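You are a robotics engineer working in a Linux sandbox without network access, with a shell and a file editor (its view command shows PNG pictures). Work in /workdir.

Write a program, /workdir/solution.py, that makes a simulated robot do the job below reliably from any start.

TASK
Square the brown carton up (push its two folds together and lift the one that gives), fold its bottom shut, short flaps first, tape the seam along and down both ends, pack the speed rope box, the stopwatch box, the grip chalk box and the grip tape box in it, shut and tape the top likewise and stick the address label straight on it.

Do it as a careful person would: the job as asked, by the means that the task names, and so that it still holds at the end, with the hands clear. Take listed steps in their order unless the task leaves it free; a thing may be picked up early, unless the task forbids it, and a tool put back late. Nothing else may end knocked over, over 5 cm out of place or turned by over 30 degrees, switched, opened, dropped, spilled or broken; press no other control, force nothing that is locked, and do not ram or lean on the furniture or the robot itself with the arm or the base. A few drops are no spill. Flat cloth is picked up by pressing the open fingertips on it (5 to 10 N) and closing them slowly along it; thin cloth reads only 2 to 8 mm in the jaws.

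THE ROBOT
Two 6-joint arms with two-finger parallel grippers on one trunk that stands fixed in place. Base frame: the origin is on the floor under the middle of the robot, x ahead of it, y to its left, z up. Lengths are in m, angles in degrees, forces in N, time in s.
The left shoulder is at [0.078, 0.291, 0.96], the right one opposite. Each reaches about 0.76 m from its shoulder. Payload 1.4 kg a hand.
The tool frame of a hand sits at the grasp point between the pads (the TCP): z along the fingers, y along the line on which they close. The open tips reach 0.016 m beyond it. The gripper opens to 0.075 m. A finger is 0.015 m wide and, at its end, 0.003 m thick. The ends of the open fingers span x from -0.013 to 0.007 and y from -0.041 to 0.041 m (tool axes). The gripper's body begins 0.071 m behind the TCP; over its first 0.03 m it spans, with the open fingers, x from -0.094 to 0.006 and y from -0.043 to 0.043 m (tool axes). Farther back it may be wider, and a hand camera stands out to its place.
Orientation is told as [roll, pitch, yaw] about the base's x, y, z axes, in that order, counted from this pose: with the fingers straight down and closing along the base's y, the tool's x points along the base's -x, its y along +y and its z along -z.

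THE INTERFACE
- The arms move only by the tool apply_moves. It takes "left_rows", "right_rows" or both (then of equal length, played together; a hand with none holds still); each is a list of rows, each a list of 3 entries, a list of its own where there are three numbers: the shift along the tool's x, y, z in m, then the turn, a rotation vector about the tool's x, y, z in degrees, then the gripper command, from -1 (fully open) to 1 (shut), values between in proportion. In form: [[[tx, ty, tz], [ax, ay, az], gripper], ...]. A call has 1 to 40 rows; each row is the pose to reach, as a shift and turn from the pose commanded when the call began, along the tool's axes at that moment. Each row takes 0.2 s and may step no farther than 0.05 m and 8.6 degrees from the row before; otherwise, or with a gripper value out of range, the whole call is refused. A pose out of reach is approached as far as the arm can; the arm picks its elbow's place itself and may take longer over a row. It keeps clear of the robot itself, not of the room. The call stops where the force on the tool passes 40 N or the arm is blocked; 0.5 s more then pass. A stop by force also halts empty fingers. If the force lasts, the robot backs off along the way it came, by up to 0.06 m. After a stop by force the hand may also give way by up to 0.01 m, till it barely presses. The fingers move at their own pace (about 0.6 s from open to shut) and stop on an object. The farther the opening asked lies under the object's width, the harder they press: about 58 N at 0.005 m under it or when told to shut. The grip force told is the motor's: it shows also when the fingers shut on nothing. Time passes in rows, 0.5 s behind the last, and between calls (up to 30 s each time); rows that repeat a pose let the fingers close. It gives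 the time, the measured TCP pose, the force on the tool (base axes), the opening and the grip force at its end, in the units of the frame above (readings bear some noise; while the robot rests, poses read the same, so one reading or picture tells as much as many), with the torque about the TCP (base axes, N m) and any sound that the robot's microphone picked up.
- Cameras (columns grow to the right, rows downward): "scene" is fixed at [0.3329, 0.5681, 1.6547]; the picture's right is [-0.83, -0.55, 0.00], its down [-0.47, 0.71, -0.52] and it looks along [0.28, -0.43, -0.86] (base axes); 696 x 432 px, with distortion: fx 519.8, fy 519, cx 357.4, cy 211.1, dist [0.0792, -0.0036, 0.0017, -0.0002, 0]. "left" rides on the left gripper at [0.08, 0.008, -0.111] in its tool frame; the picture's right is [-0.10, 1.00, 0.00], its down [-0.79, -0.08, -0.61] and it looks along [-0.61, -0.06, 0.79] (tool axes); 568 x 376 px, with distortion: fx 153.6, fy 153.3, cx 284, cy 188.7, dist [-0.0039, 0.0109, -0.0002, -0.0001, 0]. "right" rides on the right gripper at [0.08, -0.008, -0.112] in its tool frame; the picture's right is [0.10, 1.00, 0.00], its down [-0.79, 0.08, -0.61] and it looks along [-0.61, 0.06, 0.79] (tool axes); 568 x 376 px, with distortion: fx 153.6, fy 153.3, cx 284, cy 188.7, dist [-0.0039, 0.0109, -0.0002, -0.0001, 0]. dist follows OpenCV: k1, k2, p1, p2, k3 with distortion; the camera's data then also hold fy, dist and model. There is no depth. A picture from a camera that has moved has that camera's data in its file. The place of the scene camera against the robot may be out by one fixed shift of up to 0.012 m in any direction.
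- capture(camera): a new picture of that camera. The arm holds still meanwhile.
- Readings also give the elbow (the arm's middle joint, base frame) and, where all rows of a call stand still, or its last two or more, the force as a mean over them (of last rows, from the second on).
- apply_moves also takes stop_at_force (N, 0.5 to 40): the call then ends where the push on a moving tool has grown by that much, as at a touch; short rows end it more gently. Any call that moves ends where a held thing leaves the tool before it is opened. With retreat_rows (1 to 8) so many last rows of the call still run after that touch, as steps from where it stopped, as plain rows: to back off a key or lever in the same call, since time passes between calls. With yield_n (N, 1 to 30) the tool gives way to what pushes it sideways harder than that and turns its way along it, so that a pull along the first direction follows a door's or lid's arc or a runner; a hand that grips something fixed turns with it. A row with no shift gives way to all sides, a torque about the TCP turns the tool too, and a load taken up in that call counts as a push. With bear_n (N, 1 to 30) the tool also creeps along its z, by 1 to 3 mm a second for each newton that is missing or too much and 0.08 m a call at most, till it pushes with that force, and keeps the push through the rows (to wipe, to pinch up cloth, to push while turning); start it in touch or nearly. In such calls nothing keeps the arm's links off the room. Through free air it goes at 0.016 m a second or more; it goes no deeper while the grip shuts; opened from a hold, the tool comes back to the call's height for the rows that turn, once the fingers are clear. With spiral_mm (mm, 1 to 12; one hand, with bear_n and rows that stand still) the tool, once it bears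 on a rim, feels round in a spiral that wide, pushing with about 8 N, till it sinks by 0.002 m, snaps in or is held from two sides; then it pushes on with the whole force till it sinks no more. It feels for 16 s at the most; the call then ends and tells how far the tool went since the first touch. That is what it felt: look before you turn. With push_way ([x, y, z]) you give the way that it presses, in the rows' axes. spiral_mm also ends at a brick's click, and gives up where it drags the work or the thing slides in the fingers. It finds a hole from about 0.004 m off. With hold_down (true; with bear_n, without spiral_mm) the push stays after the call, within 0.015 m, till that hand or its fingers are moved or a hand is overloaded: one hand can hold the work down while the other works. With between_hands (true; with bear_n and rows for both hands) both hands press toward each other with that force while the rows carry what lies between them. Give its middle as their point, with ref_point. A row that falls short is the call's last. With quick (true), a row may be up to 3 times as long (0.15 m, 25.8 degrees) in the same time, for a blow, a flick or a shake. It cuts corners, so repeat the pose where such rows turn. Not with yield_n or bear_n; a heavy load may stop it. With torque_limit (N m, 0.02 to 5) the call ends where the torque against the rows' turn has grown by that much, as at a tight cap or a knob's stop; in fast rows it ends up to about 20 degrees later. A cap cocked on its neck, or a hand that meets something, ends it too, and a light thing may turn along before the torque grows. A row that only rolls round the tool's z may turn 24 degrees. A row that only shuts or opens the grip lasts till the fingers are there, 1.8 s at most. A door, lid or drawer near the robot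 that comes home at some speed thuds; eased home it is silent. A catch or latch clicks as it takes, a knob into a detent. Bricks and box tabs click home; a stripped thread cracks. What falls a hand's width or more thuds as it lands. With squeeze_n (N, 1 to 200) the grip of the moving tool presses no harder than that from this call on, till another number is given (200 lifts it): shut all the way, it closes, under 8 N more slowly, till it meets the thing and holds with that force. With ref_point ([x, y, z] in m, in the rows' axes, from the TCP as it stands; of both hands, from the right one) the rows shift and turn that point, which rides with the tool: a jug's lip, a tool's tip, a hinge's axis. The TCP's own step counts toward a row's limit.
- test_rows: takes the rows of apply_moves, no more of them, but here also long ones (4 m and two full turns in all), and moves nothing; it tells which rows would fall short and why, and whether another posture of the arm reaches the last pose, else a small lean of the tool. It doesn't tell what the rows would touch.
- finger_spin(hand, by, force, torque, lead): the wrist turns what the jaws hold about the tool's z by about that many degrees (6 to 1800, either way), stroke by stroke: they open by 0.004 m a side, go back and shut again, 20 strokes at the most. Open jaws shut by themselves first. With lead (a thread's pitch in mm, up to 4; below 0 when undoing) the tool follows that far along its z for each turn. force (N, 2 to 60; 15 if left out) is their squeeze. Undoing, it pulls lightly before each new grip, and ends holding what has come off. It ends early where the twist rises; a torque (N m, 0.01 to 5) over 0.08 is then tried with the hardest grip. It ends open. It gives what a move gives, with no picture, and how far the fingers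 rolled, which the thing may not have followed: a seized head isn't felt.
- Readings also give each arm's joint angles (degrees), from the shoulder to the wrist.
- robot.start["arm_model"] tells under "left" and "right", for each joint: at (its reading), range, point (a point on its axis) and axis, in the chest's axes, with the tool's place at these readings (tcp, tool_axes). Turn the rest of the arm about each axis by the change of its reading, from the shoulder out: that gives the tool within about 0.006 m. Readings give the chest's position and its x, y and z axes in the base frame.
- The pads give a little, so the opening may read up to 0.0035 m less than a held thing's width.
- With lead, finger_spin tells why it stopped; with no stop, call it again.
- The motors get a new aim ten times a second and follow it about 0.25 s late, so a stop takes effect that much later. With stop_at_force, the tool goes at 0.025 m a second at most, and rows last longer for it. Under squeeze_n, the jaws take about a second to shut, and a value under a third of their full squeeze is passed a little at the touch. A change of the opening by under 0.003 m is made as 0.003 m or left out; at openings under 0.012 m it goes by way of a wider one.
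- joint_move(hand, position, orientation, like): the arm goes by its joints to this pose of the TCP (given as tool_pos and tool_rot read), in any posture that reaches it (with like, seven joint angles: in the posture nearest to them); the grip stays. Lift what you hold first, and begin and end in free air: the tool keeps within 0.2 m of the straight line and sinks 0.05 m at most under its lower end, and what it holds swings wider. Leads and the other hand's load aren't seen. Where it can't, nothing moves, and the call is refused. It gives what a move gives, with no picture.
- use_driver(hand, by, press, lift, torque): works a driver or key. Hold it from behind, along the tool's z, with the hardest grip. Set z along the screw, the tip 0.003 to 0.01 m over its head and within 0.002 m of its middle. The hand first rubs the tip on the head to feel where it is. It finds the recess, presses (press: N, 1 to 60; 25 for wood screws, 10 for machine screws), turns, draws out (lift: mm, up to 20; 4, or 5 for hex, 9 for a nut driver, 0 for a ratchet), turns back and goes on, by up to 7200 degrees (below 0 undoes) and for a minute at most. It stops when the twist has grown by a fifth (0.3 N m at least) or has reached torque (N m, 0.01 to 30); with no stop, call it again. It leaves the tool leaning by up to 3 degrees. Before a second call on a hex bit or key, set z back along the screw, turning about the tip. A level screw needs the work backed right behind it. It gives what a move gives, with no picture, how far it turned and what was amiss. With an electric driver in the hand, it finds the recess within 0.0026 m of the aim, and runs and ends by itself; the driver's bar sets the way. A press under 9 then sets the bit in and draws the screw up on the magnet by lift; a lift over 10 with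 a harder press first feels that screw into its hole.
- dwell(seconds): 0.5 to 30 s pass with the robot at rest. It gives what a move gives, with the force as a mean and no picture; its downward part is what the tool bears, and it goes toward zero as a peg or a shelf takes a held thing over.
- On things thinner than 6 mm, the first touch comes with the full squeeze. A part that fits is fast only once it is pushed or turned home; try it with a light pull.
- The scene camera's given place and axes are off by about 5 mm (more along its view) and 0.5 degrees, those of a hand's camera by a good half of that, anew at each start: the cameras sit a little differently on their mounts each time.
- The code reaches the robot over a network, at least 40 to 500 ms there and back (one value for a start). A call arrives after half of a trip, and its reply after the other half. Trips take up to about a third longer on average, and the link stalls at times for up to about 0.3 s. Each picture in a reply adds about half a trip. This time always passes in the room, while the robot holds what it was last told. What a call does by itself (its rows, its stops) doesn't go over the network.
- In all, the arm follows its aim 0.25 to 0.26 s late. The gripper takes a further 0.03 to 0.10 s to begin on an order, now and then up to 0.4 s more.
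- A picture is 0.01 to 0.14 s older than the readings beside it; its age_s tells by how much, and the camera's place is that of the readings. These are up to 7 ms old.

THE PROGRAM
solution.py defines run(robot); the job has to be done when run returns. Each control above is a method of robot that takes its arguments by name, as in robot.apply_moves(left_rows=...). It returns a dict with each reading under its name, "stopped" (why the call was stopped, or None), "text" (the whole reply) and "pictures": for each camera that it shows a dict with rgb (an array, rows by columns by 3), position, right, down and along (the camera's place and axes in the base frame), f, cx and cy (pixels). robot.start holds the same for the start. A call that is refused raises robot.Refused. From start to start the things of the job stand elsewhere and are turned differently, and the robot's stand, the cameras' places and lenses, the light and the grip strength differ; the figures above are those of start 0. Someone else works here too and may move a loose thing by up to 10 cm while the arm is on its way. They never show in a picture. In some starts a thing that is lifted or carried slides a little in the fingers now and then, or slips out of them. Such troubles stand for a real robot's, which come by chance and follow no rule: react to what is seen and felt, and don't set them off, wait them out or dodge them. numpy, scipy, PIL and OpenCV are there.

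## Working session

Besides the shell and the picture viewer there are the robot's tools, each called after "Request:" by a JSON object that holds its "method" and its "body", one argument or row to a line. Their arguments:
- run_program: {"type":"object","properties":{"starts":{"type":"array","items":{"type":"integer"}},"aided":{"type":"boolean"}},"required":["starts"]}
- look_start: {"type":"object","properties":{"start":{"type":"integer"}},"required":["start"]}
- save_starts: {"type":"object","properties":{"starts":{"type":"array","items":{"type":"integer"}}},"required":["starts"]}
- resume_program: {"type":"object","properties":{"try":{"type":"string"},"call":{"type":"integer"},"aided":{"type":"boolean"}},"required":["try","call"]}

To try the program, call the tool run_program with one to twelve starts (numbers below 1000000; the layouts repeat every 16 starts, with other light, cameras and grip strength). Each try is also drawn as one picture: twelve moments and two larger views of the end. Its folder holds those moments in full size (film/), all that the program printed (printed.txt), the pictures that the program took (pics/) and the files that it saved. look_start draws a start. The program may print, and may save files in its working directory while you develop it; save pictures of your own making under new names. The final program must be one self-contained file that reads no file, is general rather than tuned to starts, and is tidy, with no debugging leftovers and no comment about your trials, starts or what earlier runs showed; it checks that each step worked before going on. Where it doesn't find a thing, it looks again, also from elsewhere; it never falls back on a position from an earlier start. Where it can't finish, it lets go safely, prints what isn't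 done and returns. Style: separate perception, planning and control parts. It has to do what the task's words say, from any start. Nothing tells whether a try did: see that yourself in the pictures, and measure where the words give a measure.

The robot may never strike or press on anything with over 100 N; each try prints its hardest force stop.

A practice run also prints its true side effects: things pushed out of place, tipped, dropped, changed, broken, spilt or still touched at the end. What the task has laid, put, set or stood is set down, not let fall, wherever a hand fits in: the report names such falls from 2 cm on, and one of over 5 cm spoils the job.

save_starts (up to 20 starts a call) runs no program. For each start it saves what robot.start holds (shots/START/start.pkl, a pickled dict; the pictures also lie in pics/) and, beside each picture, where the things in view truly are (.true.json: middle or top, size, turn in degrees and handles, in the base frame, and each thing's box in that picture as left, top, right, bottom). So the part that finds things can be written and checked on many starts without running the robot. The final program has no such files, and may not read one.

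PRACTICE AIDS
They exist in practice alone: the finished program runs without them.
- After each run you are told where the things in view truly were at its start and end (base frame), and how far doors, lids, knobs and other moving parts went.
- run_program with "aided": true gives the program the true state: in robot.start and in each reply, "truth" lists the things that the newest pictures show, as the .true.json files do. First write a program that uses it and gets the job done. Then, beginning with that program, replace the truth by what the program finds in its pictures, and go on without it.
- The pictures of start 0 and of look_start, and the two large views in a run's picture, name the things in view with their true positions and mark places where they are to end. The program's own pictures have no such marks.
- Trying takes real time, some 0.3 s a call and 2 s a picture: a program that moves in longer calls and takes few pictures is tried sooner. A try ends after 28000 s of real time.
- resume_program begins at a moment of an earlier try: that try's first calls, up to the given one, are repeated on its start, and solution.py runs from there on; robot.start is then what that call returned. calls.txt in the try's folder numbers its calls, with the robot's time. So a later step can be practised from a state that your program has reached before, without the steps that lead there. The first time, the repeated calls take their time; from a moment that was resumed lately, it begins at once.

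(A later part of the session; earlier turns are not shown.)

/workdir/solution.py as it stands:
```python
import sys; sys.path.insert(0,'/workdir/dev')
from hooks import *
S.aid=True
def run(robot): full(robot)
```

```bash
cd /workdir; cat dev/src/12_tracking.py
```

```text
# =====================================================================================
# Perception: following the things through the job
# =====================================================================================


def with_colours(thing, views, others):
    """The thing with its score raised by how well its colours fill it."""
    area, filled = colour_fill(thing.blocks(), views, others)
    return thing.but(score=thing.score - thing.pieces + (filled - P.half * area) / (P.area * (1 if isinstance(thing, Carton) else P.small)), filled=filled / (area + 0.002))


def as_it_stands(thing, views, others):
    """The thing with a score for how well the views bear it out, just where it is."""
    edges = [Edges(view, thing.blocks(), others, 0.004) for view in views]
    offsets, weights = np.vstack([e.offsets for e in edges]), np.vstack([e.weights for e in edges])
    matched = match_edges(np.zeros(len(offsets)), offsets, weights, np.hypot(1.5, 2 * roughness(edges)))[0]
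    return with_colours(thing.but(score=edge_score(matched), pieces=demand(edges)), views, others)


def refit(thing, views, others, rounds=2):
    """The thing where the views show it, close to where it is taken to be."""
    return with_colours(fit(thing.varied, thing.freedoms(), views, others, 0.016, rounds), views, others)


def doubted(thing, doubt):
    return thing.but(score=thing.score - doubt)


def seek_flaps(carton, views, others, flaps):
    """The carton with these upper flaps, each within its range, at the angles that suit the views best."""
    before = carton.upper
    for _ in range(2):
        for wall, (low, high) in flaps.items():
            angles = [before[wall], *np.linspace(low, high, 2 + int((high - low) / 8))]
            carton = max((doubted(as_it_stands(carton.folded({wall: angle}), views, others), min(abs(angle - before[wall]) / P.flap1, P.flap2))
                          for angle in angles), key=by_score)
        if abs(np.subtract(carton.upper, before)).max() < 20:
            break
    return carton


def recognise(guesses, views, known, extent, turns, flaps):
    """The best fit at one of the guesses or within an extent about the first; None if the views do not bear it out."""
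    first, others = guesses[0], hulls(known)
    masked = [view.behind(others) for view in views]

    def tried(things, doubt):
        return [doubted(refit(thing, views, others, 1), doubt) for thing in things]

    fits = tried(guesses, 0) + tried(first.other_shapes(), 1)
    for k, form in enumerate([first] + first.other_forms()):
        for place in search(form, masked, (extent, extent), np.arange(-turns, turns + 1, 6), places=2, each=2):
            fits += tried(place, 1 + 2 * k)
    fits += tried(max(fits, key=by_score).other_shapes(), 1)
    best = max((refit(found, views, others) for found in sorted(fits, key=by_score)[-3:]), key=by_score)
    if flaps:
        best = refit(seek_flaps(best, views, others, flaps), views, others)
    return best if best.support > best.SUPPORT * (1.4 if len(views) == 1 else 0.9) and best.filled > 0.3 else None


def fit_in_hand(thing, tool, views, others):
    """A thing, given in the tool's frame, where it has slid to between the jaws; None if the views do not show it."""
    def slid(x, y, z, *turn):
        return Pose((x, y, z), rotation(turn)) @ thing.pose

    found = fit(lambda *x: thing.but(pose=tool @ slid(*x), sliding=x), thing.PLAY, views, others, 0.016)
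    return found.but(pose=slid(*np.multiply(found.sliding, (1, 0, 1, 0, 1, 0)))) if found.support > 0.2 else None


def lies_there(thing, views, others):
    """Whether the views plainly show the thing where it is taken to be."""
    found = refit(thing, views, others)
    return found.support > 0.4 and found.filled > 0.5


def tape_track(carton, stretch):
    """Points across the tape's way (rows), from the near end wall (below -0.103) over the top to the far one, and their normals."""
    along, across = np.meshgrid(np.arange(*stretch, 0.005), (-0.058, -0.045, -0.008, 0.008, 0.045, 0.058), indexing="ij")
    down = np.maximum(0, abs(along) - 0.103)
    points = np.stack([np.clip(along, -0.103, 0.103), across, 0.05 - down], -1)
    return carton.pose.at(points), np.where(down[:, :1] > 0, np.sign(along[:, :1]) * X, Z) @ carton.pose.R.T


def fit_contents(carton, views, packed):
    """The packed boxes, which are given and returned in the carton's frame, where the views show them."""
    return packed
```

```bash
cd /workdir; cat dev/src/35_worker.py; cat dev/src/60_job.py
```

```text
# =====================================================================================
# Control: going about, looking, taking and setting down
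# =====================================================================================

# Joint angles for the survey, the same for both arms, and what is added to them from round to round.
SURVEY = [(5, 10, 85, 80, 90, 0), (-20, 35, 75, 60, 55, 10), (-15, 15, 115, 25, 110, -35), (0, -10, 130, 55, 65, -45),
          (15, 45, 55, 80, 80, -85), (28, 20, 100, 75, 100, -10), (20, 35, 90, 35, 85, 45), (5, 45, 65, 75, 120, 80),
          (-25, 10, 115, 65, 125, -10), (-5, 55, 40, 85, 85, -15), (15, -15, 120, 75, 90, 10), (-15, 10, 85, 65, 90, 0)]
SURVEY_CHANGES = [(0, 0, 0, 0, 0, 0), (-3, -3, -3, -2, -8, 12), (-2, -5, 0, -6, 8, -12)]


class Cargo:
    """A thing in the jaws, in the tool's frame, with the opening that it gave and the place that it was taken from."""

    def __init__(self, name, origin, grasp, width):
        self.name, self.origin, self.width = name, origin, width
        self.thing = origin.but(pose=grasp.inverse())

    @property
    def grasp(self):
        return self.thing.pose.inverse()


class Worker:
    """Joins eyes, plans and hands, and keeps what is known of the things."""

    def __init__(self, robot):
        self.hands, self.things = Hands(robot), {}
        self.planner = Planner(self.hands.arms, self.things)
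        self.cargo, self.pinching, self.first_seen, self.packed = {}, set(), {}, {}
        self.lens, self.neutral = {}, {}

    @property
    def carton(self):
        return self.things["carton"]

    def idle(self, hand):
        return hand not in self.cargo and hand not in self.pinching and not self.hands.push[hand].any()

    def until(self, done, act, what, tries=3):
        """Acts until it is seen to be done; picks itself up after mishaps."""
        for _ in range(tries):
            if done():
                return
            try:
                act()
            except Failed as mishap:
                print(f"While trying to {what}: {mishap}")
                self.recover()
        if not done():
            raise Failed(f"could not {what}")

    def recover(self):
        """Takes the hands off everything but what they still carry, and looks at the carton and at anything dropped."""
        dropped = []
        for hand in HANDS:
            if hand in self.cargo and not self.holds(hand):
                cargo, tool = self.cargo[hand], self.hands.pose(hand)
                dropped.append(cargo.name)
                self.release(hand, cargo.origin.put(*tool.at(cargo.thing.pose.p)[:2], (tool @ cargo.thing.pose).yaw))
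            with contextlib.suppress(Failed):
                self.back_off(hand)
        with contextlib.suppress(Failed):
            self.look("carton", *self.carton.likely_upsets(), flaps=self.carton.loose_flaps())
            for name in dropped:
                thing = self.look(name)
                if isinstance(thing, Box) and self.carton.surrounds(thing.pose.p):
                    self.stow(thing)

    def back_off(self, hand):
        hands = self.hands
        hands.move(hand, Way(push=FREE))
        hands.relieve(hand)
        if hand not in self.cargo:
            hands.load[hand] = None
            self.pinching.discard(hand)
            if hands.opening(hand) > 0.001:
                hands.set_jaws(hand, min(WIDE, hands.opening(hand) + 0.012))
        tool = hands.target(hand)
        if tool.p[2] < 0.98:
            hands.move(hand, Way(tool) + (0.05 * Z - 0.03 * tool.R[:, 2]), speed=0.06)

    # ---- free motion

    def limbs(self):
        hands = self.hands
        return {hand: Limb(hands.arms[hand], hands.aim[hand], hands.jaws[hand] if hand not in self.cargo else self.cargo[hand].width,
                           thing_balls(self.cargo[hand].thing) if hand in self.cargo else NOTHING) for hand in HANDS}

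    def go(self, **ways):
        """Takes the hands through free air to these waypoints; an idle hand makes room."""
        hands = self.hands
        goals = {hand: hands.reach(hand, way.pose_for(hands.arms[hand])) for hand, way in ways.items()}
        limbs = self.limbs()
        plan, slack = self.planner.routes(limbs, goals)
        for hand in set(HANDS) - set(ways):
            crowded = apart(limbs[hand].balls(), limbs[OTHER[hand]].at(goals[OTHER[hand]]).balls()) < 0.12
            if (slack < 0 or crowded) and self.idle(hand) and abs(limbs[hand].angles - PARK).max() > 1:
                roomy = self.planner.routes(limbs, {hand: PARK, **goals})
                plan, slack = roomy if roomy[1] > min(slack, 0) - 0.005 else (plan, slack)
        if slack < -0.035:
            raise Failed("there is no free way for the hands")
        for hand, postures in plan:
            path = [Way(hands.arms[hand].tool(posture), push=FREE) for posture in postures]
            jaws = ways[hand].jaws if hand in ways and hand not in self.cargo else None
            hands.move(hand, *path, Way(jaws=jaws), curved=True, speed=0.12 if hand in self.cargo else 0.2, spin=40, rest=2)

    def take_posture(self, **postures):
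        self.go(**{hand: Way(self.hands.arms[hand].tool(posture)) for hand, posture in postures.items()})

    def park(self, *hands):
        self.take_posture(**dict.fromkeys(hands, PARK))

    # ---- looking

    def survey(self):
        """Looks at the table from many postures, calibrates the arms and finds all things; looks again while one is missing."""
        hands, views = self.hands, []
        for change in SURVEY_CHANGES:
            for posture in np.add(SURVEY, change):
                hands.follow(speed=0.2, spin=40, rest=4, curved=True, **{hand: [hands.arms[hand].tool(posture)] for hand in HANDS})
                views += [hands.picture(hand) for hand in HANDS]
            self.stock(views)
            missing = [name for name in ("carton", "mat", "tape gun", "label feeder", *Box.KINDS) if not self.things.get(name)]
            if not missing:
                return
        raise Failed(f"the {missing[0]} is nowhere to be seen")

    def stock(self, views):
        for view in views:
            self.lens[view.name] = copy.copy(view)
            self.lens[view.name].clear_to = np.where(view.hidden, 0, 9).astype(np.float32)
        for hand in HANDS:
            self.neutral[hand] = np.median(np.vstack([view.table_tints() for view in views if view.name == hand]), 0)
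        for view in views:
            view.balance(self.neutral[view.name])
        self.things.update(take_stock(self.hands.arms, views))
        for hand in HANDS:
            self.hands.aim_at_rest(hand)
        self.first_seen = dict(self.things)

    def picture(self, hand):
        view = self.hands.picture(hand)
        view.balance(self.neutral[hand])
        return view

    def view(self, hand, points, hiding, earlier=(), facing=None):
        """A picture of these points; an idle hand first goes where it sees them well, and otherwise than the earlier views."""
        if self.idle(hand):
            limbs = self.limbs()
            posture = self.planner.lookout(limbs[hand], limbs[OTHER[hand]], self.lens[hand], points, hiding,
                                           [view.pose.p for view in earlier], facing)
            if posture is not limbs[hand].angles:
                self.take_posture(**{hand: posture})
        return self.picture(hand)

    def in_sight(self, name):
        """All other things that may hide the named one."""
        held = [cargo.thing.but(pose=self.hands.pose(hand) @ cargo.thing.pose) for hand, cargo in self.cargo.items() if cargo.name != name]
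        return self.planner.others(name) + held + [box.but(pose=self.carton.pose @ box.pose) for box in self.packed.values()]

    def look(self, name, *guesses, hands=HANDS, views=(), flaps=None):
        """Finds a thing anew, at one of the guesses or around the first, and looks again from elsewhere until it has."""
        guesses, views = guesses or (self.things[name],), list(views)
        self.things[name] = guesses[0]
        for extent, turns in ((0.12, 30), (0.12, 30), (0.2, 90), (0.35, 180)):
            known = self.in_sight(name)
            if not views or extent > 0.12:
                idle = [hand for hand in hands if self.idle(hand)]
                for hand in [*hands, *idle * (len(idle) < len(hands))]:
                    views.append(self.view(hand, guesses[0].corners(), hulls(known), views))
            found = self.identify(name, guesses, views, known, extent, turns, flaps)
            if found:
                self.things[name] = found
                return found
            views, hands = (views, HANDS) if extent > 0.12 else ([], hands)
        raise Failed(f"the {name} is nowhere to be seen")

    def identify(self, name, guesses, views, known, extent, turns, flaps):
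        return recognise(guesses, views, known, extent, turns, flaps or {})

    def confirm(self, name, *hands):
        """Makes sure, from where the hands are about to take hold, that the thing has not been moved."""
        before, poses = self.things[name], [self.hands.target(hand) for hand in hands]
        found = self.look(name, hands=hands, views=[self.picture(hand) for hand in hands])
        distance, angle = found.pose.gap(before.pose)
        if distance > 0.015 or angle > 10:
            raise Failed(f"the {name} has been moved")
        if any(pose.gap(self.hands.target(hand))[0] > 0.001 for hand, pose in zip(hands, poses)):
            self.go(**{hand: Way(pose) for hand, pose in zip(hands, poses)})
        return found

    def check_cargo(self, hand, views):
        """Takes over how the thing lies in the jaws, and returns the grasp."""
        cargo = self.cargo[hand]
        found = fit_in_hand(cargo.thing, self.hands.pose(hand), views, hulls(self.in_sight(cargo.name)))
        if not self.holds(hand):
            raise Failed(f"the {cargo.name} has slipped out of the fingers")
        cargo.thing = found or cargo.thing
        return cargo.grasp

    def sees_tape(self):
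        """Whether the tape is seen to run along the seam and well down both end walls."""
        carton, hiding = self.carton, hulls(self.in_sight("carton"))
        views = [self.view(hand, tape_track(carton, stretch)[0].reshape(-1, 3), hiding, facing=carton.pose.R @ facing)
                 for hand, stretch, facing in (("right", (0.105, 0.15), X), ("left", (-0.15, 0.1), unit(Z - X)))]
        carton = self.look("carton", views=views)
        return self.judge_tape(carton, views, hiding)

    def judge_tape(self, carton, views, hiding):
        return True

    def look_inside(self):
        """Finds out, from above, how the packed boxes lie."""
        views = [self.picture("right"), self.view("left", self.carton.corners(), [])]
        carton = self.look("carton", hands=["left"], views=views)
        self.packed = self.judge_inside(carton, views, self.packed)

    def judge_inside(self, carton, views, packed):
        return fit_contents(carton, views, packed)

    def finish(self):
        """Sets down whatever is still held, and takes the hands clear."""
        for hand in HANDS:
            with contextlib.suppress(Failed):
                if not self.idle(hand):
                    self.back_off(hand)
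                if hand in self.cargo:
                    self.put_back(hand)
        with contextlib.suppress(Failed):
            self.park(*HANDS)

    # ---- taking and setting down

    def holds(self, hand):
        """A label is too thin to be felt."""
        return self.hands.opening(hand) > 0.5 * self.cargo[hand].width - 0.002

    def descend(self, hand, pose, back, within=0.002):
        """Brings the hand exactly to a pose, from this far back."""
        hands = self.hands
        hands.move(hand, Way(pose) + back, rest=2)
        hands.settle(hand, within=within)
        hands.move(hand, pose, speed=0.05, rest=2)
        if -hands.lag(hand) @ unit(back) > 0.008 or np.linalg.norm(hands.lag(hand)) > 0.016:
            raise Failed("the fingers met something")

    def pick(self, hand, name, grasp, width, squeeze, back=Z):
        """Takes hold of a thing; the grasp is a waypoint in its frame."""
        self.go(**{hand: Way(self.things[name].pose @ grasp.pose, grasp.jaws) + 0.09 * back})
        thing = self.confirm(name, hand)
        self.descend(hand, thing.pose @ grasp.pose, 0.04 * back, 0.006 if isinstance(thing, Box) else 0.002)
        opening = self.hands.grip(hand, squeeze)
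        if not width - 0.005 < opening < width + 0.012:
            raise Failed(f"the fingers did not get hold of the {name}")
        self.cargo[hand], self.things[name] = Cargo(name, thing, grasp.pose, opening), None
        self.hands.load[hand] = thing.WEIGHT, grasp.pose.local(thing.CENTRE_OF_MASS)

    def release(self, hand, thing):
        self.things[self.cargo.pop(hand).name], self.hands.load[hand] = thing, None

    def stow(self, box):
        """From now on the box belongs to the carton's contents."""
        self.packed[box.name], self.things[box.name] = box.but(pose=self.carton.pose.inverse() @ box.pose), None

    def set_down(self, hand, thing, jaws):
        """Lowers what the hand holds from just above this place, lets go of it and rises."""
        hands, pose = self.hands, thing.pose @ self.cargo[hand].grasp
        hands.lower(hand, Way(pose + 0.002 * Z))
        self.release(hand, thing)
        hands.move(hand, hands.target(hand) - 0.002 * Z, Way(jaws=jaws), rest=4)
        hands.move(hand, Way(hands.target(hand)) + 0.07 * Z)

    def carry(self, hand, thing, jaws):
        """Carries what the hand holds to this place, low over the table, and sets it down."""
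        self.hands.shift(hand, 0.03 * Z)
        self.go(**{hand: Way(thing.pose @ self.cargo[hand].grasp) + 0.03 * Z})
        self.set_down(hand, thing, jaws)

    def put_back(self, hand):
        self.carry(hand, self.cargo[hand].origin, min(WIDE, self.cargo[hand].width + 0.03))

    def pinch(self, hand, pose_on, back, jaws=0.05, squeeze=30):
        """Takes hold of a flap at pose_on(carton)."""
        self.go(**{hand: Way(pose_on(self.carton), jaws) + back})
        self.hands.move(hand, pose_on(self.carton), speed=0.06, rest=2)
        self.close_on_flap(hand, squeeze)

    def close_on_flap(self, hand, squeeze, widest=0.01):
        self.pinching.add(hand)
        if not 0.001 < self.hands.grip(hand, squeeze) < widest:
            raise Failed("the fingers did not get hold of the flap")

    def unpinch(self, hand, away, openings=(0.015, 0.03)):
        self.hands.move(hand, *[Way(jaws=opening, push=FREE) for opening in openings], rest=2)
        self.pinching.discard(hand)
        self.hands.shift(hand, away, speed=0.08)


# =====================================================================================
# The job as a whole
# =====================================================================================

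STEPS = (("finding the things", Worker.survey), ("squaring the carton up", square_up), ("folding the bottom shut", fold_bottom),
         ("taping the bottom", tape_seam), ("turning the carton over", turn_over), ("packing the boxes", pack),
         ("folding the top shut", fold_top), ("taping the top", tape_seam), ("putting the tape gun back", return_gun),
         ("sticking the label on", stick_label))


def run(robot):
    worker = Worker(robot)
    for k, (_, step) in enumerate(STEPS):
        try:
            step(worker)
        except Exception as trouble:
            print(f"Stopped: {trouble}. Not done: {', '.join(what for what, _ in STEPS[k:])}.")
            break
    worker.finish()
```

```bash
cd /workdir; cat dev/hooks.py; cat dev/pb.py
```

```text
"""tracing, checkpoints and truth for real runs. solution.py: from hooks import *; def run(robot): full(robot)"""
import sys,zlib,inspect,traceback; sys.path.insert(0,'/workdir/dev')
from dk import *
from sv import gauge
from scipy.optimize import least_squares
class S: n=0; TR={}; G=Pose(FREE); top=False; depth=0; w=None; aid=False; log=None; looks=0; verbose=False
def say(*a):
    if S.log is None: S.log=open('trace.txt','a')
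    print(*a,file=S.log,flush=True)
def note(o):
    for t in o.get('truth',[]): S.TR[t['name'].replace('brown carton','C')]=dict(t,n=S.n)
_call=Hands.call
def call(s,control,**k):
    try: o=_call(s,control,**k)
    except s.robot.Refused as e: S.n+=1; say('   !! REFUSED',S.n,control,e); raise
    S.n+=1; note(o)
    extra=[l for l in o["text"].split("\n") if l and not l.startswith(('left_','right_','chest','clock','taken','stops so far')) and 'joints allow' not in l]
    if extra or o.get('stopped'): say('   !!',S.n,control,o.get('stopped'),str(extra)[:300])
    if control=='apply_moves':
        f=sys._getframe(1)
        while f and not f.f_code.co_filename.endswith('40_skills.py'): f=f.f_back
        who=f'{f.f_code.co_name}:{f.f_lineno}' if f else '?'
        with open('moves.txt','a') as g:
            print(S.n,f"{s.reading['clock']:.0f}s",who,*[f"{h[0]} lag{np.round(s.lag(h)*1e3).astype(int)} F{np.round(s.exerted(h)).astype(int)} w{s.opening(h)*1e3:.1f}" for h in HANDS if h+'_rows' in k],brief(),file=g)
    return o
Hands.call=call
def fresh(): return {k:t for k,t in S.TR.items() if t['n']==S.n}
def true_gun_in_hand(w):
    t=fresh().get('red tape gun'); c=w and w.cargo.get('right')
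    if not t or not c or c.name!='tape gun': return None
    tool=w.hands.pose('right'); P=tool@c.thing.pose; a,b=P.local(S.G.at(t['centre'])),P.local(S.G.at(t['handles'][0])); d=a-b
    return c.thing.but(pose=c.thing.pose@Pose((a[0]+0.002,0,a[2]-0.002),ry(-atand(d[2],d[0]))))
def gun_text():
    g=true_gun_in_hand(S.w)
    if not g: return ''
    d=GUN_TAPING_GRASP@g.pose if abs(g.pose.R[1,1]-GUN_TAPING_GRASP.R[1,1])<1 else GUN_CARRYING_GRASP@g.pose
    return f" gun{np.round((d.at(GUN_TAPING_GRASP.p)-GUN_TAPING_GRASP.p)*1e3).astype(int)} r{rotvec(d.R)[1]:.0f} t{fresh()['red tape gun']['tilt']} "
def brief():
    T=fresh(); c=T.get('C')
    l=T.get('address label'); l=f"label{l['centre']} y{l['yaw']} t{l['tilt']} " if l and S.top and S.w and ('address label' in S.w.things or 'label' in str(inspect.stack(0)[4:9])) else ''
    return '| '+l+gun_text()+(f"{c['centre']} y{c['yaw']:.0f} t{c['tilt']} " if c else '')+' '.join(f"{''.join(w[0] for w in k.split()[1:])}={t['now']:.0f}" for k,t in sorted(T.items()) if 'now' in t and (('top' in k)==S.top or k=='C left wall'))
WALL={'right':0,'back':1,'left':2,'front':3}
def true_carton(est,T,G,top):
    if top: est=Carton(est.pose@Pose(FREE,ry(180)),180-est.shear)
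    fl=[(WALL[k.split()[1]],1 if 'bottom' in k else -1,t) for k,t in T.items() if k.startswith('C ') and k.endswith('flap')]
    if len(fl)<2: return None
    sh=[t['now'] if 'back' not in k else 180-t['now'] for k,t in T.items() if k.startswith('C ') and k.endswith('wall')]
    shear=max(3.4,np.mean(sh)) if sh else est.shear
    def res(x,R0):
        c=Carton(Pose(est.pose.p+x[:3],rotation(x[3:]*500)@R0),shear); r=[]
        for w,e,t in fl:
            h=c.hinge(w); r+=[*(h.at(Z*c.HINGE[w]*(e-1))-G.at(t['pivot'])),*(0.05*(-e*h.R[:,0]-G.R@t['axis']))]
        return r
    best=min(((least_squares(res,np.zeros(6),args=(R0,)),R0) for R0 in (est.pose.R,rx(90)@est.pose.R,ry(90)@est.pose.R)),key=lambda a:a[0].cost); x,R0=best[0].x,best[1]
    up=[np.nan]*4; lo=[np.nan]*4
    for w,e,t in fl: (up if e>0 else lo)[w]=t['now']
    c=Carton(Pose(est.pose.p+x[:3],rotation(x[3:]*500)@R0),shear,up,lo)
    if top: m=lambda a:[a[2],a[1],a[0],a[3]]; c=Carton(c.pose@Pose(FREE,ry(180)),180-shear,m(lo),m(up))
    return c.but(res=np.sqrt(2*best[0].cost/len(fl)))
def true_thing(name,est,T,G,top):
    if name=='carton': return true_carton(est,T,G,top)
    t=T.get({'tape gun':'red tape gun','label feeder':'address label'}.get(name,name))
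    if t is None: return None
    P=G@Pose(t['centre'],rz(t['yaw']))
    if name=='label feeder': P=P@Pose(FREE,rz(90))@Pose((0.044,0,-0.0385))
    if name=='address label': P=P@Pose(FREE,rz(90))
    if name in Box.KINDS or name=='address label':
        if abs(wrap(P.yaw-est.pose.yaw))>90: P=P@Pose(FREE,rz(180))
    if name in Box.KINDS:
        size=Box.KINDS[name][1]; est=est.but(size=size[[0,2,1]] if 60<t['tilt']<120 else size)
    return est.but(pose=P,tilt=t['tilt'])
def tell(t):
    s=f"({t.pose.p[0]:.3f},{t.pose.p[1]:.3f},{t.pose.p[2]:.3f}) y{t.pose.yaw:.0f}"
    if isinstance(t,Carton): s+=f" zz{t.pose.R[2,2]:.1f} sh{t.shear:.0f} up["+' '.join(f'{a:.0f}' for a in t.upper)+']'
    return s
def compare(f,t):
    if t is None: return 'no truth'
    d=(f.pose.p-t.pose.p)*1e3; r=rotvec(f.pose.R@t.pose.R.T); s=f"ERR {d[0]:.0f},{d[1]:.0f},{d[2]:.0f} y{r[2]:.1f} t{np.hypot(*r[:2]):.0f}"
    if isinstance(f,Carton): s+=f" sh{f.shear-t.shear:.0f} up["+' '.join(f'{a-b:.0f}' for a,b in zip(f.upper,t.upper))+']'
    elif t.tilt: s+=f' TILT {t.tilt}'
    if isinstance(f,Box) and f.size[1]!=t.size[1]: s+=' WRONGFORM'
    return s
def dump(kind,*a):
    os.makedirs('looks',exist_ok=True)
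    def strip(o):
        if isinstance(o,View): o=copy.copy(o); o.cache={}
        return [strip(x) for x in o] if type(o) is list else o
    open(f'looks/{S.n:04}_{kind}.pkl','wb').write(zlib.compress(pickle.dumps(([strip(x) for x in a],fresh_all(),S.G,S.top)),1))
def fresh_all(): return {k:t for k,t in S.TR.items() if t['n']>=S.moved}
S.moved=0
_send=Hands.send
def send(s,*a):
    try: return _send(s,*a)
    finally:
        if any(s.push[h].any() for h in HANDS) or S.w and (S.w.cargo or S.w.pinching): S.moved=S.n
Hands.send=send
def load(f): return pickle.loads(zlib.decompress(open(f,'rb').read()))
_identify=Worker.identify
def identify(w,name,guesses,views,*a):
    t0=time.process_time(); f=_identify(w,name,guesses,views,*a); dump('id',name,list(guesses),views,*a)
    T=fresh_all(); t=true_thing(name,f or guesses[0],T,S.G,S.top)
    say(' '*S.depth+f"  ~{S.n} {name} {len(views)}v",'NOT FOUND' if f is None else f"{tell(f)} sup{f.support:.2f} {compare(f,t)}",f'{time.process_time()-t0:.1f}s','' if f or not t else 'true '+tell(t))
    if S.aid and t is not None:
        g=f or guesses[0]
        if name=='carton': t=t.but(upper=tuple(b if np.isnan(a) else min(a,90) for a,b in zip(t.upper,g.upper)),lower=g.lower,pose=g.put(*t.pose.p[:2],g.pose.yaw-rotvec(g.pose.R@t.pose.R.T)[2]).pose)
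        return t
    return f
Worker.identify=identify
_cargo=Worker.check_cargo
def check_cargo(w,hand,views):
    c=w.cargo[hand]; tool=w.hands.pose(hand); before=c.thing; dump('cargo',c.name,c.thing,tool,views,w.in_sight(c.name))
    try:
        g=_cargo(w,hand,views); t=S.aid and true_gun_in_hand(w)
        if t: say('      true gun vs fit',np.round(c.thing.pose.local(t.pose.p)*1e3),np.round(rotvec(c.thing.pose.R.T@t.pose.R))); c.thing=t; g=c.grasp
        return g
    finally:
        t=fresh_all().get({'tape gun':'red tape gun'}.get(c.name,c.name)); d=c.thing.pose.p-before.pose.p
        say(' '*S.depth+f"  ~{S.n} cargo {c.name} moved {np.round(d*1e3)} {np.round(rotvec(c.thing.pose.R@before.pose.R.T))} sup{getattr(c.thing,'support',0):.2f}",
            '' if not t else f"ERR(tool) {np.round((c.thing.pose.p-tool.local(S.G.at(t['centre'])))*1e3)} tilt {t['tilt']} mine {math.degrees(math.acos(np.clip((tool@c.thing.pose).R[2,2],-1,1))):.0f}")
Worker.check_cargo=check_cargo
for _n in ('judge_tape','judge_inside'):
    def _w(f,n):
        def g(w,*a):
            dump(n,*a); r=f(w,*a); say(' '*S.depth+f'  ~{S.n} {n}','' if type(r) is dict else r); return r
        return g
    if hasattr(Worker,_n): setattr(Worker,_n,_w(getattr(Worker,_n),_n))
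_inside=Worker.judge_inside
def true_contents(carton,packed,T,G,top):
    c=true_carton(carton,T,G,top); c=carton if c is None else c; out={}
    for n,b in packed.items():
        t=true_thing(n,b.but(pose=c.pose@b.pose),T,G,top); out[n]=t and t.but(pose=c.pose.inverse()@t.pose)
    return out
def judge_inside(w,carton,views,packed):
    r=_inside(w,carton,views,packed); t=true_contents(carton,packed,fresh_all(),S.G,S.top)
    for n in r: say(' '*S.depth+'     ',n,tell(r[n]),t[n] and compare(r[n],t[n]),t[n] and tell(t[n]))
    return {n:t[n] or r[n] for n in r} if S.aid else r
Worker.judge_inside=judge_inside
_stock=Worker.stock
def stock(w,views):
    dump('stock',views,w.hands.arms); _stock(w,views)
    pickle.dump(w.lens,open('lens.pkl','wb')); W=w.things
    if 'C' in S.TR:
        o=things(S.TR); o['tape gun']=o.get('gun'); o['label feeder']=o.get('feeder'); N_=[n for n in ['carton','tape gun',*Box.KINDS] if W.get(n) and o.get(n)]
        S.G=gauge([W[n] for n in N_],[o[n] for n in N_])
        for n,f in W.items(): say('   ',n,f and tell(f),compare(f,true_thing(n,f,S.TR,S.G,False)) if f and o.get(n) else '')
Worker.stock=stock
def checkpoint(w,name):
    H=w.hands; keep=H.robot,H.reading,w.lens; H.robot=None; H.reading={k:v for k,v in H.reading.items() if k not in('pictures','truth')}; w.lens=None
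    with open('states.pkl','ab') as f: pickle.dump((S.n,name,pickle.dumps((w,S.TR,S.G,S.top,S.moved))),f)
    H.robot,H.reading,w.lens=keep
def traced(f,name):
    @functools.wraps(f)
    def g(w,*a,**k):
        checkpoint(w,name); say(' '*S.depth+f"{S.n} {w.hands.reading['clock']:.0f}s {name}",*[x if isinstance(x,(str,int)) else tell(x) for x in a if isinstance(x,(str,int,Thing))]); S.depth+=1
        try: return f(w,*a,**k)
        except Failed as e: say(' '*S.depth+f'{S.n} FAILED in {name}: {e}'); raise
        finally: S.depth-=1
    return g
QUIET={'spring_back','holding_force','mat_front','mat_right','glide_poses','box_at','look_at_flaps','sealing_place','tumbling_place','take_by_the_sides','leave_the_sides','bring'}
for n,f in list(sol.__dict__.items()):
    if inspect.isfunction(f) and f.__code__.co_filename.endswith('40_skills.py') and f.__code__.co_varnames[:1]==('worker',) and n not in QUIET and not n.endswith('_needs'):
        sol.__dict__[n]=globals()[n]=traced(f,n)
for n in ('recover','finish','survey'): setattr(Worker,n,traced(getattr(Worker,n),n))
sol.STEPS=tuple((a,getattr(sol,f.__name__,None) or getattr(Worker,f.__name__)) for a,f in sol.STEPS)
_turned=sol.turn_over
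def _print(*a): say('   PRINT',*a)
sol.print=lambda *a:(print(*a),_print(*a))
_to=sol.turned_over
def _turned_over(c):
    if sys._getframe(1).f_code.co_name=='turn_over': S.top=True
    return _to(c)
sol.turned_over=_turned_over
def restore(run,n,name=None):
    d=sorted(glob.glob(f'/workdir/runs/{run}*'))[-1]; f=open(d+'/states.pkl','rb')
    while True:
        k,nm,b=pickle.load(f)
        if k==n and name in(None,nm): break
    w,S.TR,S.G,S.top,S.moved=pickle.loads(b); S.n=n; S.w=w; w.lens=pickle.load(open(d+'/lens.pkl','rb'))
    return w
def resume(robot,run,n,name=None):
    w=restore(run,n,name); H=w.hands; H.robot=robot; pickle.dump(w.lens,open('lens.pkl','wb'))
    if 'left_tool_pos' in robot.start:
        gap=max(H.read_pose(h).gap(Pose(robot.start[h+'_tool_pos'],from_rpy(*robot.start[h+'_tool_rot'])))[0] for h in HANDS)
        assert gap<0.004,f'wrong call {gap}'
    return w
def steps(w,first=0,last=99,before=None):
    try:
        if before: before()
        for what,step in sol.STEPS[first:last]: step(w)
        print('DONE')
    except (Failed,w.hands.robot.Refused) as e: sol.print('STOPPED',e); return
    except Exception: say(traceback.format_exc()); raise
    if last>=len(sol.STEPS): w.finish()
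    else: checkpoint(w,'end'); say(S.n,'end')
def begin(robot):
    note(robot.start); S.w=Worker(robot); return S.w
def full(robot,last=99): steps(begin(robot),0,last)
def unmask(views):
    """dumps up to run 103 bear a mask that was too large"""
    for v in views:
        if v.hidden.mean()<0.33: continue
        arm=Arm(v.name)
        arm.mount=S.mounts[v.name]; left=np.arange(v.hidden.shape[1])>330
        ms=[gripper_mask(v,arm,o) for o in np.linspace(0,0.075,16)]; m=min(ms,key=lambda m:(m!=v.hidden)[:330,left].sum())
        v.clear_to=np.where(m,0,np.where(v.hidden,9,v.clear_to)).astype(np.float32); v.hidden=m
S.mounts={h:a.mount for h,a in pickle.load(open('/workdir/dev/cal/sw0.pkl','rb'))[1].items()}
_load=load
def load(f):
    d=_load(f)
    for x in d[0]:
        if type(x) is list and x and isinstance(x[0],View): unmask(x)
    return d
"""pb.py 'python condition on run,n,name,skill' [-v]: identify on the dumped looks, with statistics by skill"""
from hooks import *
from lk import complete
import hooks,multiprocessing as mp
def index():
    out=[]
    for d in sorted(glob.glob('/workdir/runs/1*')):
        if not os.path.exists(d+'/trace.txt'): continue
        stack={}
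        for l in open(d+'/trace.txt'):
            ind=len(l)-len(l.lstrip(' ')); m=re.match(r' *(\d+) \d+s (\w+)',l)
            if m: stack[ind]=m[2]
            m=re.match(r' *~(\d+) ([a-z ]+) \dv',l)
            if m and os.path.exists(f'{d}/looks/{int(m[1]):04}_id.pkl'): out.append(dict(run=os.path.basename(d),n=int(m[1]),name=m[2],skill=stack.get(ind-3,'?')))
    return out
def case(c):
    (name,guesses,views,known,*a),T,G,top=load(f"/workdir/runs/{c['run']}/looks/{c['n']:04}_id.pkl")
    if name=='carton':
        if c.get('skill') in('crease_long_flap','crease_spread_flap'): guesses[0]=guesses[0].folded({0:85,2:85}); a[2].update({0:(60,90),2:(60,90)})
    return name,guesses,views,known,a,T,G,top
def errors(f,t):
    d=(f.pose.p-t.pose.p)*1e3; e=dict(xy=np.hypot(*d[:2]),yaw=abs(rotvec(f.pose.R@t.pose.R.T)[2]),tilt=np.hypot(*rotvec(f.pose.R@t.pose.R.T)[:2]),sh=0,up=0)
    if isinstance(f,Carton): e.update(sh=abs(f.shear-t.shear),up=np.nanmax([0]+[abs(a-min(b,90)) for a,b in zip(f.upper,t.upper)]))
    return e
def one(c):
    name,guesses,views,known,a,T,G,top=case(c); t0=time.process_time()
    f=hooks._identify(None,name,guesses,views,known,*a); t=true_thing(name,f or guesses[0],T,G,top)
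    return dict(c,top=top,f=f and (f.support,f.score,f.filled),e=f and t and errors(f,t),text=compare(f,t) if f else 'NF',true=t and tell(t),time=time.process_time()-t0,nv=len(views))
def bad(r): return not r['f'] or r['e'] and (r['e']['xy']>7 or r['e']['yaw']>3 or r['e']['sh']>6 or r['e']['up']>14 or 'WRONG' in r['text'])
def report(R,v):
    for key in sorted({(r['name'][:6] if r['name'] not in Box.KINDS else 'box',r['top']*(r['name']=='carton'),r['skill']) for r in R}):
        S_=[r for r in R if (r['name'][:6] if r['name'] not in Box.KINDS else 'box',r['top']*(r['name']=='carton'),r['skill'])==key]; E=[r['e'] for r in S_ if r['e']]
        q=lambda k:'/'.join(f'{x:.0f}' for x in np.percentile([e[k] for e in E],(50,90,100))) if E else '-'
        print(key[0],'T'*key[1],key[2][:18],len(S_),'NF',sum(not r['f'] for r in S_),'bad',sum(bool(r['f'] and bad(r)) for r in S_),'xy',q('xy'),'yaw',q('yaw'),*(('sh',q('sh'),'up',q('up')) if key[0]=='carton' else ()),
              'sup',*[f'{x:.2f}'[1:] for x in np.percentile([r['f'][0] for r in S_ if r['f']] or [0],(0,50))],'fill',*[f'{x:.2f}'[1:] for x in np.percentile([r['f'][2] for r in S_ if r['f']] or [0],(0,50))])
    print('time',round(np.mean([r['time'] for r in R]),2))
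    if v:
        for r in R:
            if bad(r): print(r['run'].replace('_start',':'),r['n'],r['name'][-9:],r['skill'][:12],r['nv'],r['f'] and f"{r['f'][0]:.2f}",r['text'],r['true'] if not r['f'] else '')
for _a in sys.argv[1:]:
    if _a.startswith('P.'): exec(_a,sol.__dict__)
if __name__=='__main__':
    C=[c for c in index() if eval(sys.argv[1],{},c)]
    with mp.Pool(2) as p: R=p.map(one,C,4)
    pickle.dump(R,open('/tmp/pb.pkl','wb')); report(R,'-v' in sys.argv)
```

```bash
cd /workdir; cat dev/src/05_models.py
```

```text
# =====================================================================================
# Models: the shapes of the things, and of the robot among them
# =====================================================================================

TABLE, MAT = 0.72, 0.722
MAT_SIZE = vec(0.30, 0.42, 0.002)
CORNERS = np.array([(x, y, z) for x in (-1, 1) for y in (-1, 1) for z in (-1, 1)], float)
EDGES = np.array([(a, b) for b in range(8) for a in range(b) if abs(CORNERS[a] - CORNERS[b]).sum() == 2])


class Block:
    """A cuboid of one material."""

    def __init__(self, pose, size, material=None):
        self.pose, self.half, self.material = pose, np.asarray(size, float) / 2, material

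    def corners(self):
        return self.pose.at(CORNERS * self.half)

    def lines(self):
        return self.corners()[EDGES]

    def inner_points(self, step):
        counts = np.maximum(1, np.round(2 * self.half / step)).astype(int)
        grid = np.meshgrid(*[(2 * np.arange(n) + 1) / n - 1 for n in counts])
        return self.pose.at(np.stack(grid, -1).reshape(-1, 3) * self.half)


class Disc(Block):
    """A cylinder about its z axis."""

    RIM = np.array([(1.005 * cosd(a), 1.005 * sind(a), 1) for a in range(0, 361, 15)])

    def lines(self):
        rim = self.pose.at(self.RIM * self.half)
        return np.stack([rim[:-1], rim[1:]], 1)

    def inner_points(self, step):
        points = super().inner_points(step)
        return points[np.linalg.norm(self.pose.local(points)[:, :2], axis=1) < self.half[0]]


class Blocks:
    """Many blocks, arranged for measuring distances and casting rays."""

    def __init__(self, blocks):
        self.R = np.array([b.pose.R for b in blocks]).reshape(-1, 3, 3)
        self.p = np.array([b.pose.p for b in blocks]).reshape(-1, 1, 3)
        self.half = np.array([b.half for b in blocks]).reshape(-1, 1, 3)
        self.round = np.array([isinstance(b, Disc) for b in blocks], bool)

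    def distances(self, points):
        """From each block (rows) to each point (columns); negative inside."""
        local = (points - self.p) @ self.R
        local[self.round, :, 0] = np.linalg.norm(local[self.round, :, :2], axis=-1)
        local[self.round, :, 1] = 0
        beyond = abs(local) - self.half
        return np.linalg.norm(np.maximum(beyond, 0), axis=-1) + np.minimum(beyond.max(-1), 0)

    def hits(self, origin, rays):
        """How far along each unit ray (columns) each block (rows) begins."""
        o, d = (origin - self.p) @ self.R, rays @ self.R + 1e-12
        near, far = (-np.sign(d) * self.half - o) / d, (np.sign(d) * self.half - o) / d
        for k in np.flatnonzero(self.round):
            a, b = (d[k, :, :2] ** 2).sum(1), d[k, :, :2] @ o[k, 0, :2]
            square = b * b - a * ((o[k, 0, :2] ** 2).sum() - self.half[k, 0, 0] ** 2)
            root = np.sign(square) * np.sqrt(abs(square))
            near[k, :, :2], far[k, :, :2] = ((-b - root) / a)[:, None], ((-b + root) / a)[:, None]
        near, far = near.max(-1), far.min(-1)
        return np.where((near < far) & (near > 0), near, np.inf)


class Thing:
    """Something with a pose; its blocks follow from that. What is carried has some PLAY along and about the tool's axes."""

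    SUPPORT = 0.3  # the share of its edges that pictures must show for it to count as found

    def __init__(self, pose):
        self.pose = pose

    def but(self, **changes):
        other = copy.copy(self)
        other.__dict__.update(changes)
        return other

    def varied(self, x, y, yaw):
        return self.but(pose=Pose(self.pose.p + (x, y, 0), rz(yaw) @ self.pose.R))

    def put(self, x, y, yaw):
        return self.varied(x - self.pose.p[0], y - self.pose.p[1], yaw - self.pose.yaw)

    def other_forms(self):
        """How else it may be found lying."""
        return []

    def other_shapes(self):
        """How it may have been deformed where it stands."""
        return []

    def freedoms(self):
        """By about how much each argument of `varied` may be off."""
        return 0.008, 0.008, 5

    def hull(self):
        """Blocks that cover all of it."""
        return self.blocks()

    def marks(self):
        """Blocks whose colours it shows from every side."""
        return self.blocks()

    def corners(self):
        return np.vstack([block.corners() for block in self.blocks()])

    def footing(self):
        """The points that have to stand over the table."""
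        return self.pose.p[None]


class Mat(Thing):
    SUPPORT = 0.2

    def blocks(self):
        return [Block(self.pose, MAT_SIZE, "mat")]


class Box(Thing):
    """One of the goods. Its size is given as it lies: length, width, height."""

    KINDS = {"speed rope box": ("orange", vec(0.15, 0.048, 0.036)), "grip chalk box": ("green", vec(0.07, 0.052, 0.036)),
             "grip tape box": ("purple", vec(0.09, 0.046, 0.034)), "stopwatch box": ("blue", vec(0.085, 0.056, 0.028))}
    CENTRE_OF_MASS, WEIGHT, PLAY = FREE, 1.1, (0.005, 0.001, 0.005, 1, 6, 1)

    def __init__(self, name, pose):
        super().__init__(pose)
        self.name = name
        self.colour, self.size = self.KINDS[name]

    def other_forms(self):
        return [self.but(size=self.size[[0, 2, 1]], pose=self.pose + (self.size[1] - self.size[2]) / 2 * Z)]

    def on_the_mat(self):
        return self.pose.p[2] - self.size[2] / 2 > MAT - 0.001

    def blocks(self):
        return [Block(self.pose, self.size, self.colour)]


class Gun(Thing):
    """The tape gun: x from the handle toward the roller, z along the axis of its roll."""

    HEIGHT = TABLE + 0.029
    ROLLER, CENTRE_OF_MASS, WEIGHT = vec(0.141, -0.05, 0), vec(0.02, 0, -0.005), 4.5
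    PLAY = 0.004, 0.001, 0.002, 0.7, 5, 0.7
    PARTS = [(Block, (-0.0855, -0.0177, -0.0005), (0.127, 0.02, 0.028), "red"),
             (Disc, (0.038, 0.0085, 0.001), (0.108, 0.108, 0.048), "tape"),
             (Disc, (0.038, 0.0085, 0.002), (0.074, 0.074, 0.048), "red"),
             (Block, (0.141, -0.05, 0.001), (0.026, 0.026, 0.048), "tape")]

    def blocks(self):
        return [kind(self.pose @ Pose(place), size, material) for kind, place, size, material in self.PARTS]

    def hull(self):
        return self.blocks() + [Block(self.pose @ Pose((0.1, -0.02, -0.003), rz(-35)), (0.09, 0.05, 0.052))]


class Label(Thing):
    """The address label: x along its long side."""

    SIZE, PLAY = vec(0.085, 0.06, 0.0004), (0.003, 0.003, 0.003, 4, 4, 2)

    def blocks(self):
        return [Block(self.pose, self.SIZE, "white")]


class Feeder(Thing):
    """The label feeder with its label: x points away from the side on which the label stands out."""

    SIZE, SUPPORT = vec(0.107, 0.117, 0.073), 0.18

    def label(self):
        return Label(self.pose @ Pose((-0.045, 0, self.SIZE[2] / 2 + 0.001)))

    def blocks(self):
        return [Block(self.pose, self.SIZE, "dark")] + self.label().blocks()

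    def marks(self):
        return [Block(self.pose @ Pose((-0.05, 0, -0.012)), (0.004, 0.115, 0.048), "dark")] + self.label().blocks()


class Placard(Thing):
    """The leaning sheet with the instructions, seen from the middle of its foot. It is known by its brown drawings."""

    DRAWINGS = [(0.153, 0.22), (0.05, 0.228), (-0.052, 0.23), (-0.152, 0.23), (0.153, 0.138), (0.053, 0.14), (-0.05, 0.13),
                (0.11, 0.052), (-0.1, 0.046)]

    def blocks(self):
        return [Block(self.pose @ Pose(FREE, ry(30)) @ Pose((0, y, z)), (0.002, 0.05, 0.05), "drawing") for y, z in self.DRAWINGS]

    def hull(self):
        return [Block(self.pose @ Pose(FREE, ry(30)) @ Pose((0.01, 0, 0.152)), (0.03, 0.43, 0.31))]


class Carton(Thing):
    """The carton, seen from the middle of its walls: x along the long walls, z toward the end that is worked on.

    Walls and flaps count 0 (+x, short), 1 (+y, long), 2 (-x, short), 3 (-y, long). `shear` is the angle between the
    walls (90: square); a flap's angle is 0 in line with its wall and 90 when shut."""

    LENGTH, WIDTH, FLAP, BOARD = 0.202, 0.152, 0.075, 0.0037
    HINGE = (0.044, 0.048, 0.044, 0.048)
    WEIGHT = 0.9
    taped = False

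    def __init__(self, pose, shear=90.0, upper=(0, 0, 0, 0), lower=(0, 0, 0, 0)):
        super().__init__(pose)
        self.shear, self.upper, self.lower = shear, tuple(upper), tuple(lower)

    @classmethod
    def lying(cls, x, y, yaw, shear):
        """The carton on its long wall, with the flaps of the bottom toward its frame's -y."""
        return cls(Pose((x, y, MAT + 0.002 + cls.WIDTH / 2 * sind(shear)), rz(yaw) @ rx(90)), shear)

    def hinge(self, wall):
        """The frame of an upper flap's hinge: x along it, y inward, z up the wall."""
        across = vec(cosd(self.shear), sind(self.shear), 0)
        middle = [X * self.LENGTH, across * self.WIDTH, -X * self.LENGTH, -across * self.WIDTH][wall] / 2
        return self.pose @ Pose(middle + Z * self.HINGE[wall], rz([self.shear, 180, 180 + self.shear, 0][wall]))

    def sheared(self, shear, wall):
        """With another shear, and this wall where it is."""
        other = self.but(shear=shear)
        return other.but(pose=self.pose + (self.hinge(wall).p - other.hinge(wall).p))

    def folded(self, angles):
        """With the upper flaps that are named by their walls at these angles."""
        return self.but(upper=tuple(angles.get(wall, angle) for wall, angle in enumerate(self.upper)))

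    @property
    def heading(self):
        """The yaw of its long walls, unless it lies on one of them."""
        return atand(-self.pose.R[0, 1], self.pose.R[1, 1])

    def stands(self):
        return bool(self.pose.R[2, 2] > 0.9)

    def varied(self, x, y, yaw, shear=0, *bends):
        bent = self.folded({wall: self.upper[wall] + bend for wall, bend in enumerate(bends)})
        return Thing.varied(bent.sheared(self.shear + shear, 3) if shear else bent, x, y, yaw)

    def limp(self):
        """Whether it is an open tube, which may shear."""
        return self.shear > 15 and max(self.lower + self.upper[1::2]) < 20 and min(self.upper[::2]) < 60

    def freedoms(self):
        return (0.008, 0.008, 5, P.shear if self.limp() else 1.5) + (0.1 if self.taped else P.bend,) * 4

    def other_shapes(self):
        shapes = [self.sheared(np.clip(self.shear + change, 4, 140), 3) for change in (-36, -26, -16, -8, 8, 16, 26, 36) if self.limp()]
        return shapes + [shape.varied(*(self.hinge(1).p - shape.hinge(1).p)[:2], 0) for shape in shapes]

    def loose_flaps(self):
        """The ranges in which the upper flaps may be found."""
        return dict.fromkeys(range(4), (-70, 90)) if self.stands() and not self.taped else {}

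    def likely_upsets(self):
        """Itself, and how it may lie after a mishap."""
        if abs(self.pose.R[2, 1]) > 0.9:
            return [self] + [self.sheared(shear, 3) for shear in (3.4, 25, 40, 55, 70, 82)]
        return [self]

    def footing(self):
        return np.vstack([wall.corners() for wall in self.blocks()[:4]])

    def surrounds(self, point):
        return (abs(self.pose.local(point)[:2]) < (self.LENGTH / 2, self.WIDTH / 2)).all()

    def span(self, wall):
        return self.LENGTH if wall % 2 else self.WIDTH

    def flap(self, wall, angle, end=1):
        turned = Pose(Z * self.HINGE[wall] * (end - 1), ry(90 - 90 * end) @ rx(-angle))
        return Block(self.hinge(wall) @ turned @ Pose(Z * self.FLAP / 2), (self.span(wall) - 0.008, self.BOARD, self.FLAP), "card")

    def blocks(self):
        walls = [Block(self.hinge(k) @ Pose(-Z * self.HINGE[k]), (self.span(k), self.BOARD, 2 * self.HINGE[k]), "card")
                 for k in range(4)]
        return (walls + [self.flap(k, angle) for k, angle in enumerate(self.upper)]
                + [self.flap(k, angle, -1) for k, angle in enumerate(self.lower)])


TRUNK = Block(Pose((0, 0, 0.75)), (0.2, 0.53, 0.16))
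FINGER_BALLS = np.array([(0, 0.001, 0.012, 0.005), (-0.004, 0.003, 0.0, 0.009), (-0.01, 0.005, -0.018, 0.013),
                         (-0.008, 0.009, -0.04, 0.014), (-0.03, 0.009, -0.04, 0.014), (-0.01, 0.013, -0.062, 0.015),
                         (-0.052, 0.013, -0.062, 0.015)])
BODY_BALLS = np.array([(x, y, -0.087, 0.018) for x in (-0.08, -0.044, -0.01) for y in (-0.043, -0.014, 0.014, 0.043)]
                      + [(0.085, y, -0.122, 0.026) for y in (-0.008, 0.008)]
                      + [(-0.044, 0, -0.125, 0.034), (-0.08, 0, -0.165, 0.032), (0.035, 0, -0.125, 0.015)])


def placed(balls, pose):
    """Balls are rows of x, y, z and radius."""
    return np.column_stack([pose.at(balls[:, :3]), balls[:, 3]])


def arm_balls(arm, angles, opening):
    """Balls that cover the fingers, the hand, the forearm and (the last five) the upper arm."""
    (shoulder, elbow, wrist, cuff), tool = arm.chain(angles)
    finger, steps = FINGER_BALLS + (0, opening / 2, 0, 0), np.linspace(0, 1, 6)[:, None]
    links = np.vstack([cuff, (cuff + wrist) / 2, wrist + steps * (elbow - wrist), elbow + steps[1:] * (shoulder - elbow)])
    return np.vstack([placed(np.vstack([finger, finger * (1, -1, 1, 1), BODY_BALLS]), tool),
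                      np.column_stack([links, [0.042] * 8 + [0.05] * 5])])


def thing_balls(thing):
    """Balls that about cover a thing."""
    rows = []
    for block in thing.hull():
        radius = max(block.half.min(), 0.012)
        points = block.inner_points(1.5 * radius)
        rows.append(np.column_stack([points, np.full(len(points), radius if block.half.min() > 0.005 else 0.005)]))
        if not isinstance(block, Disc):
            rows.append(np.column_stack([block.corners(), np.zeros(8)]))
    return np.vstack(rows)
```

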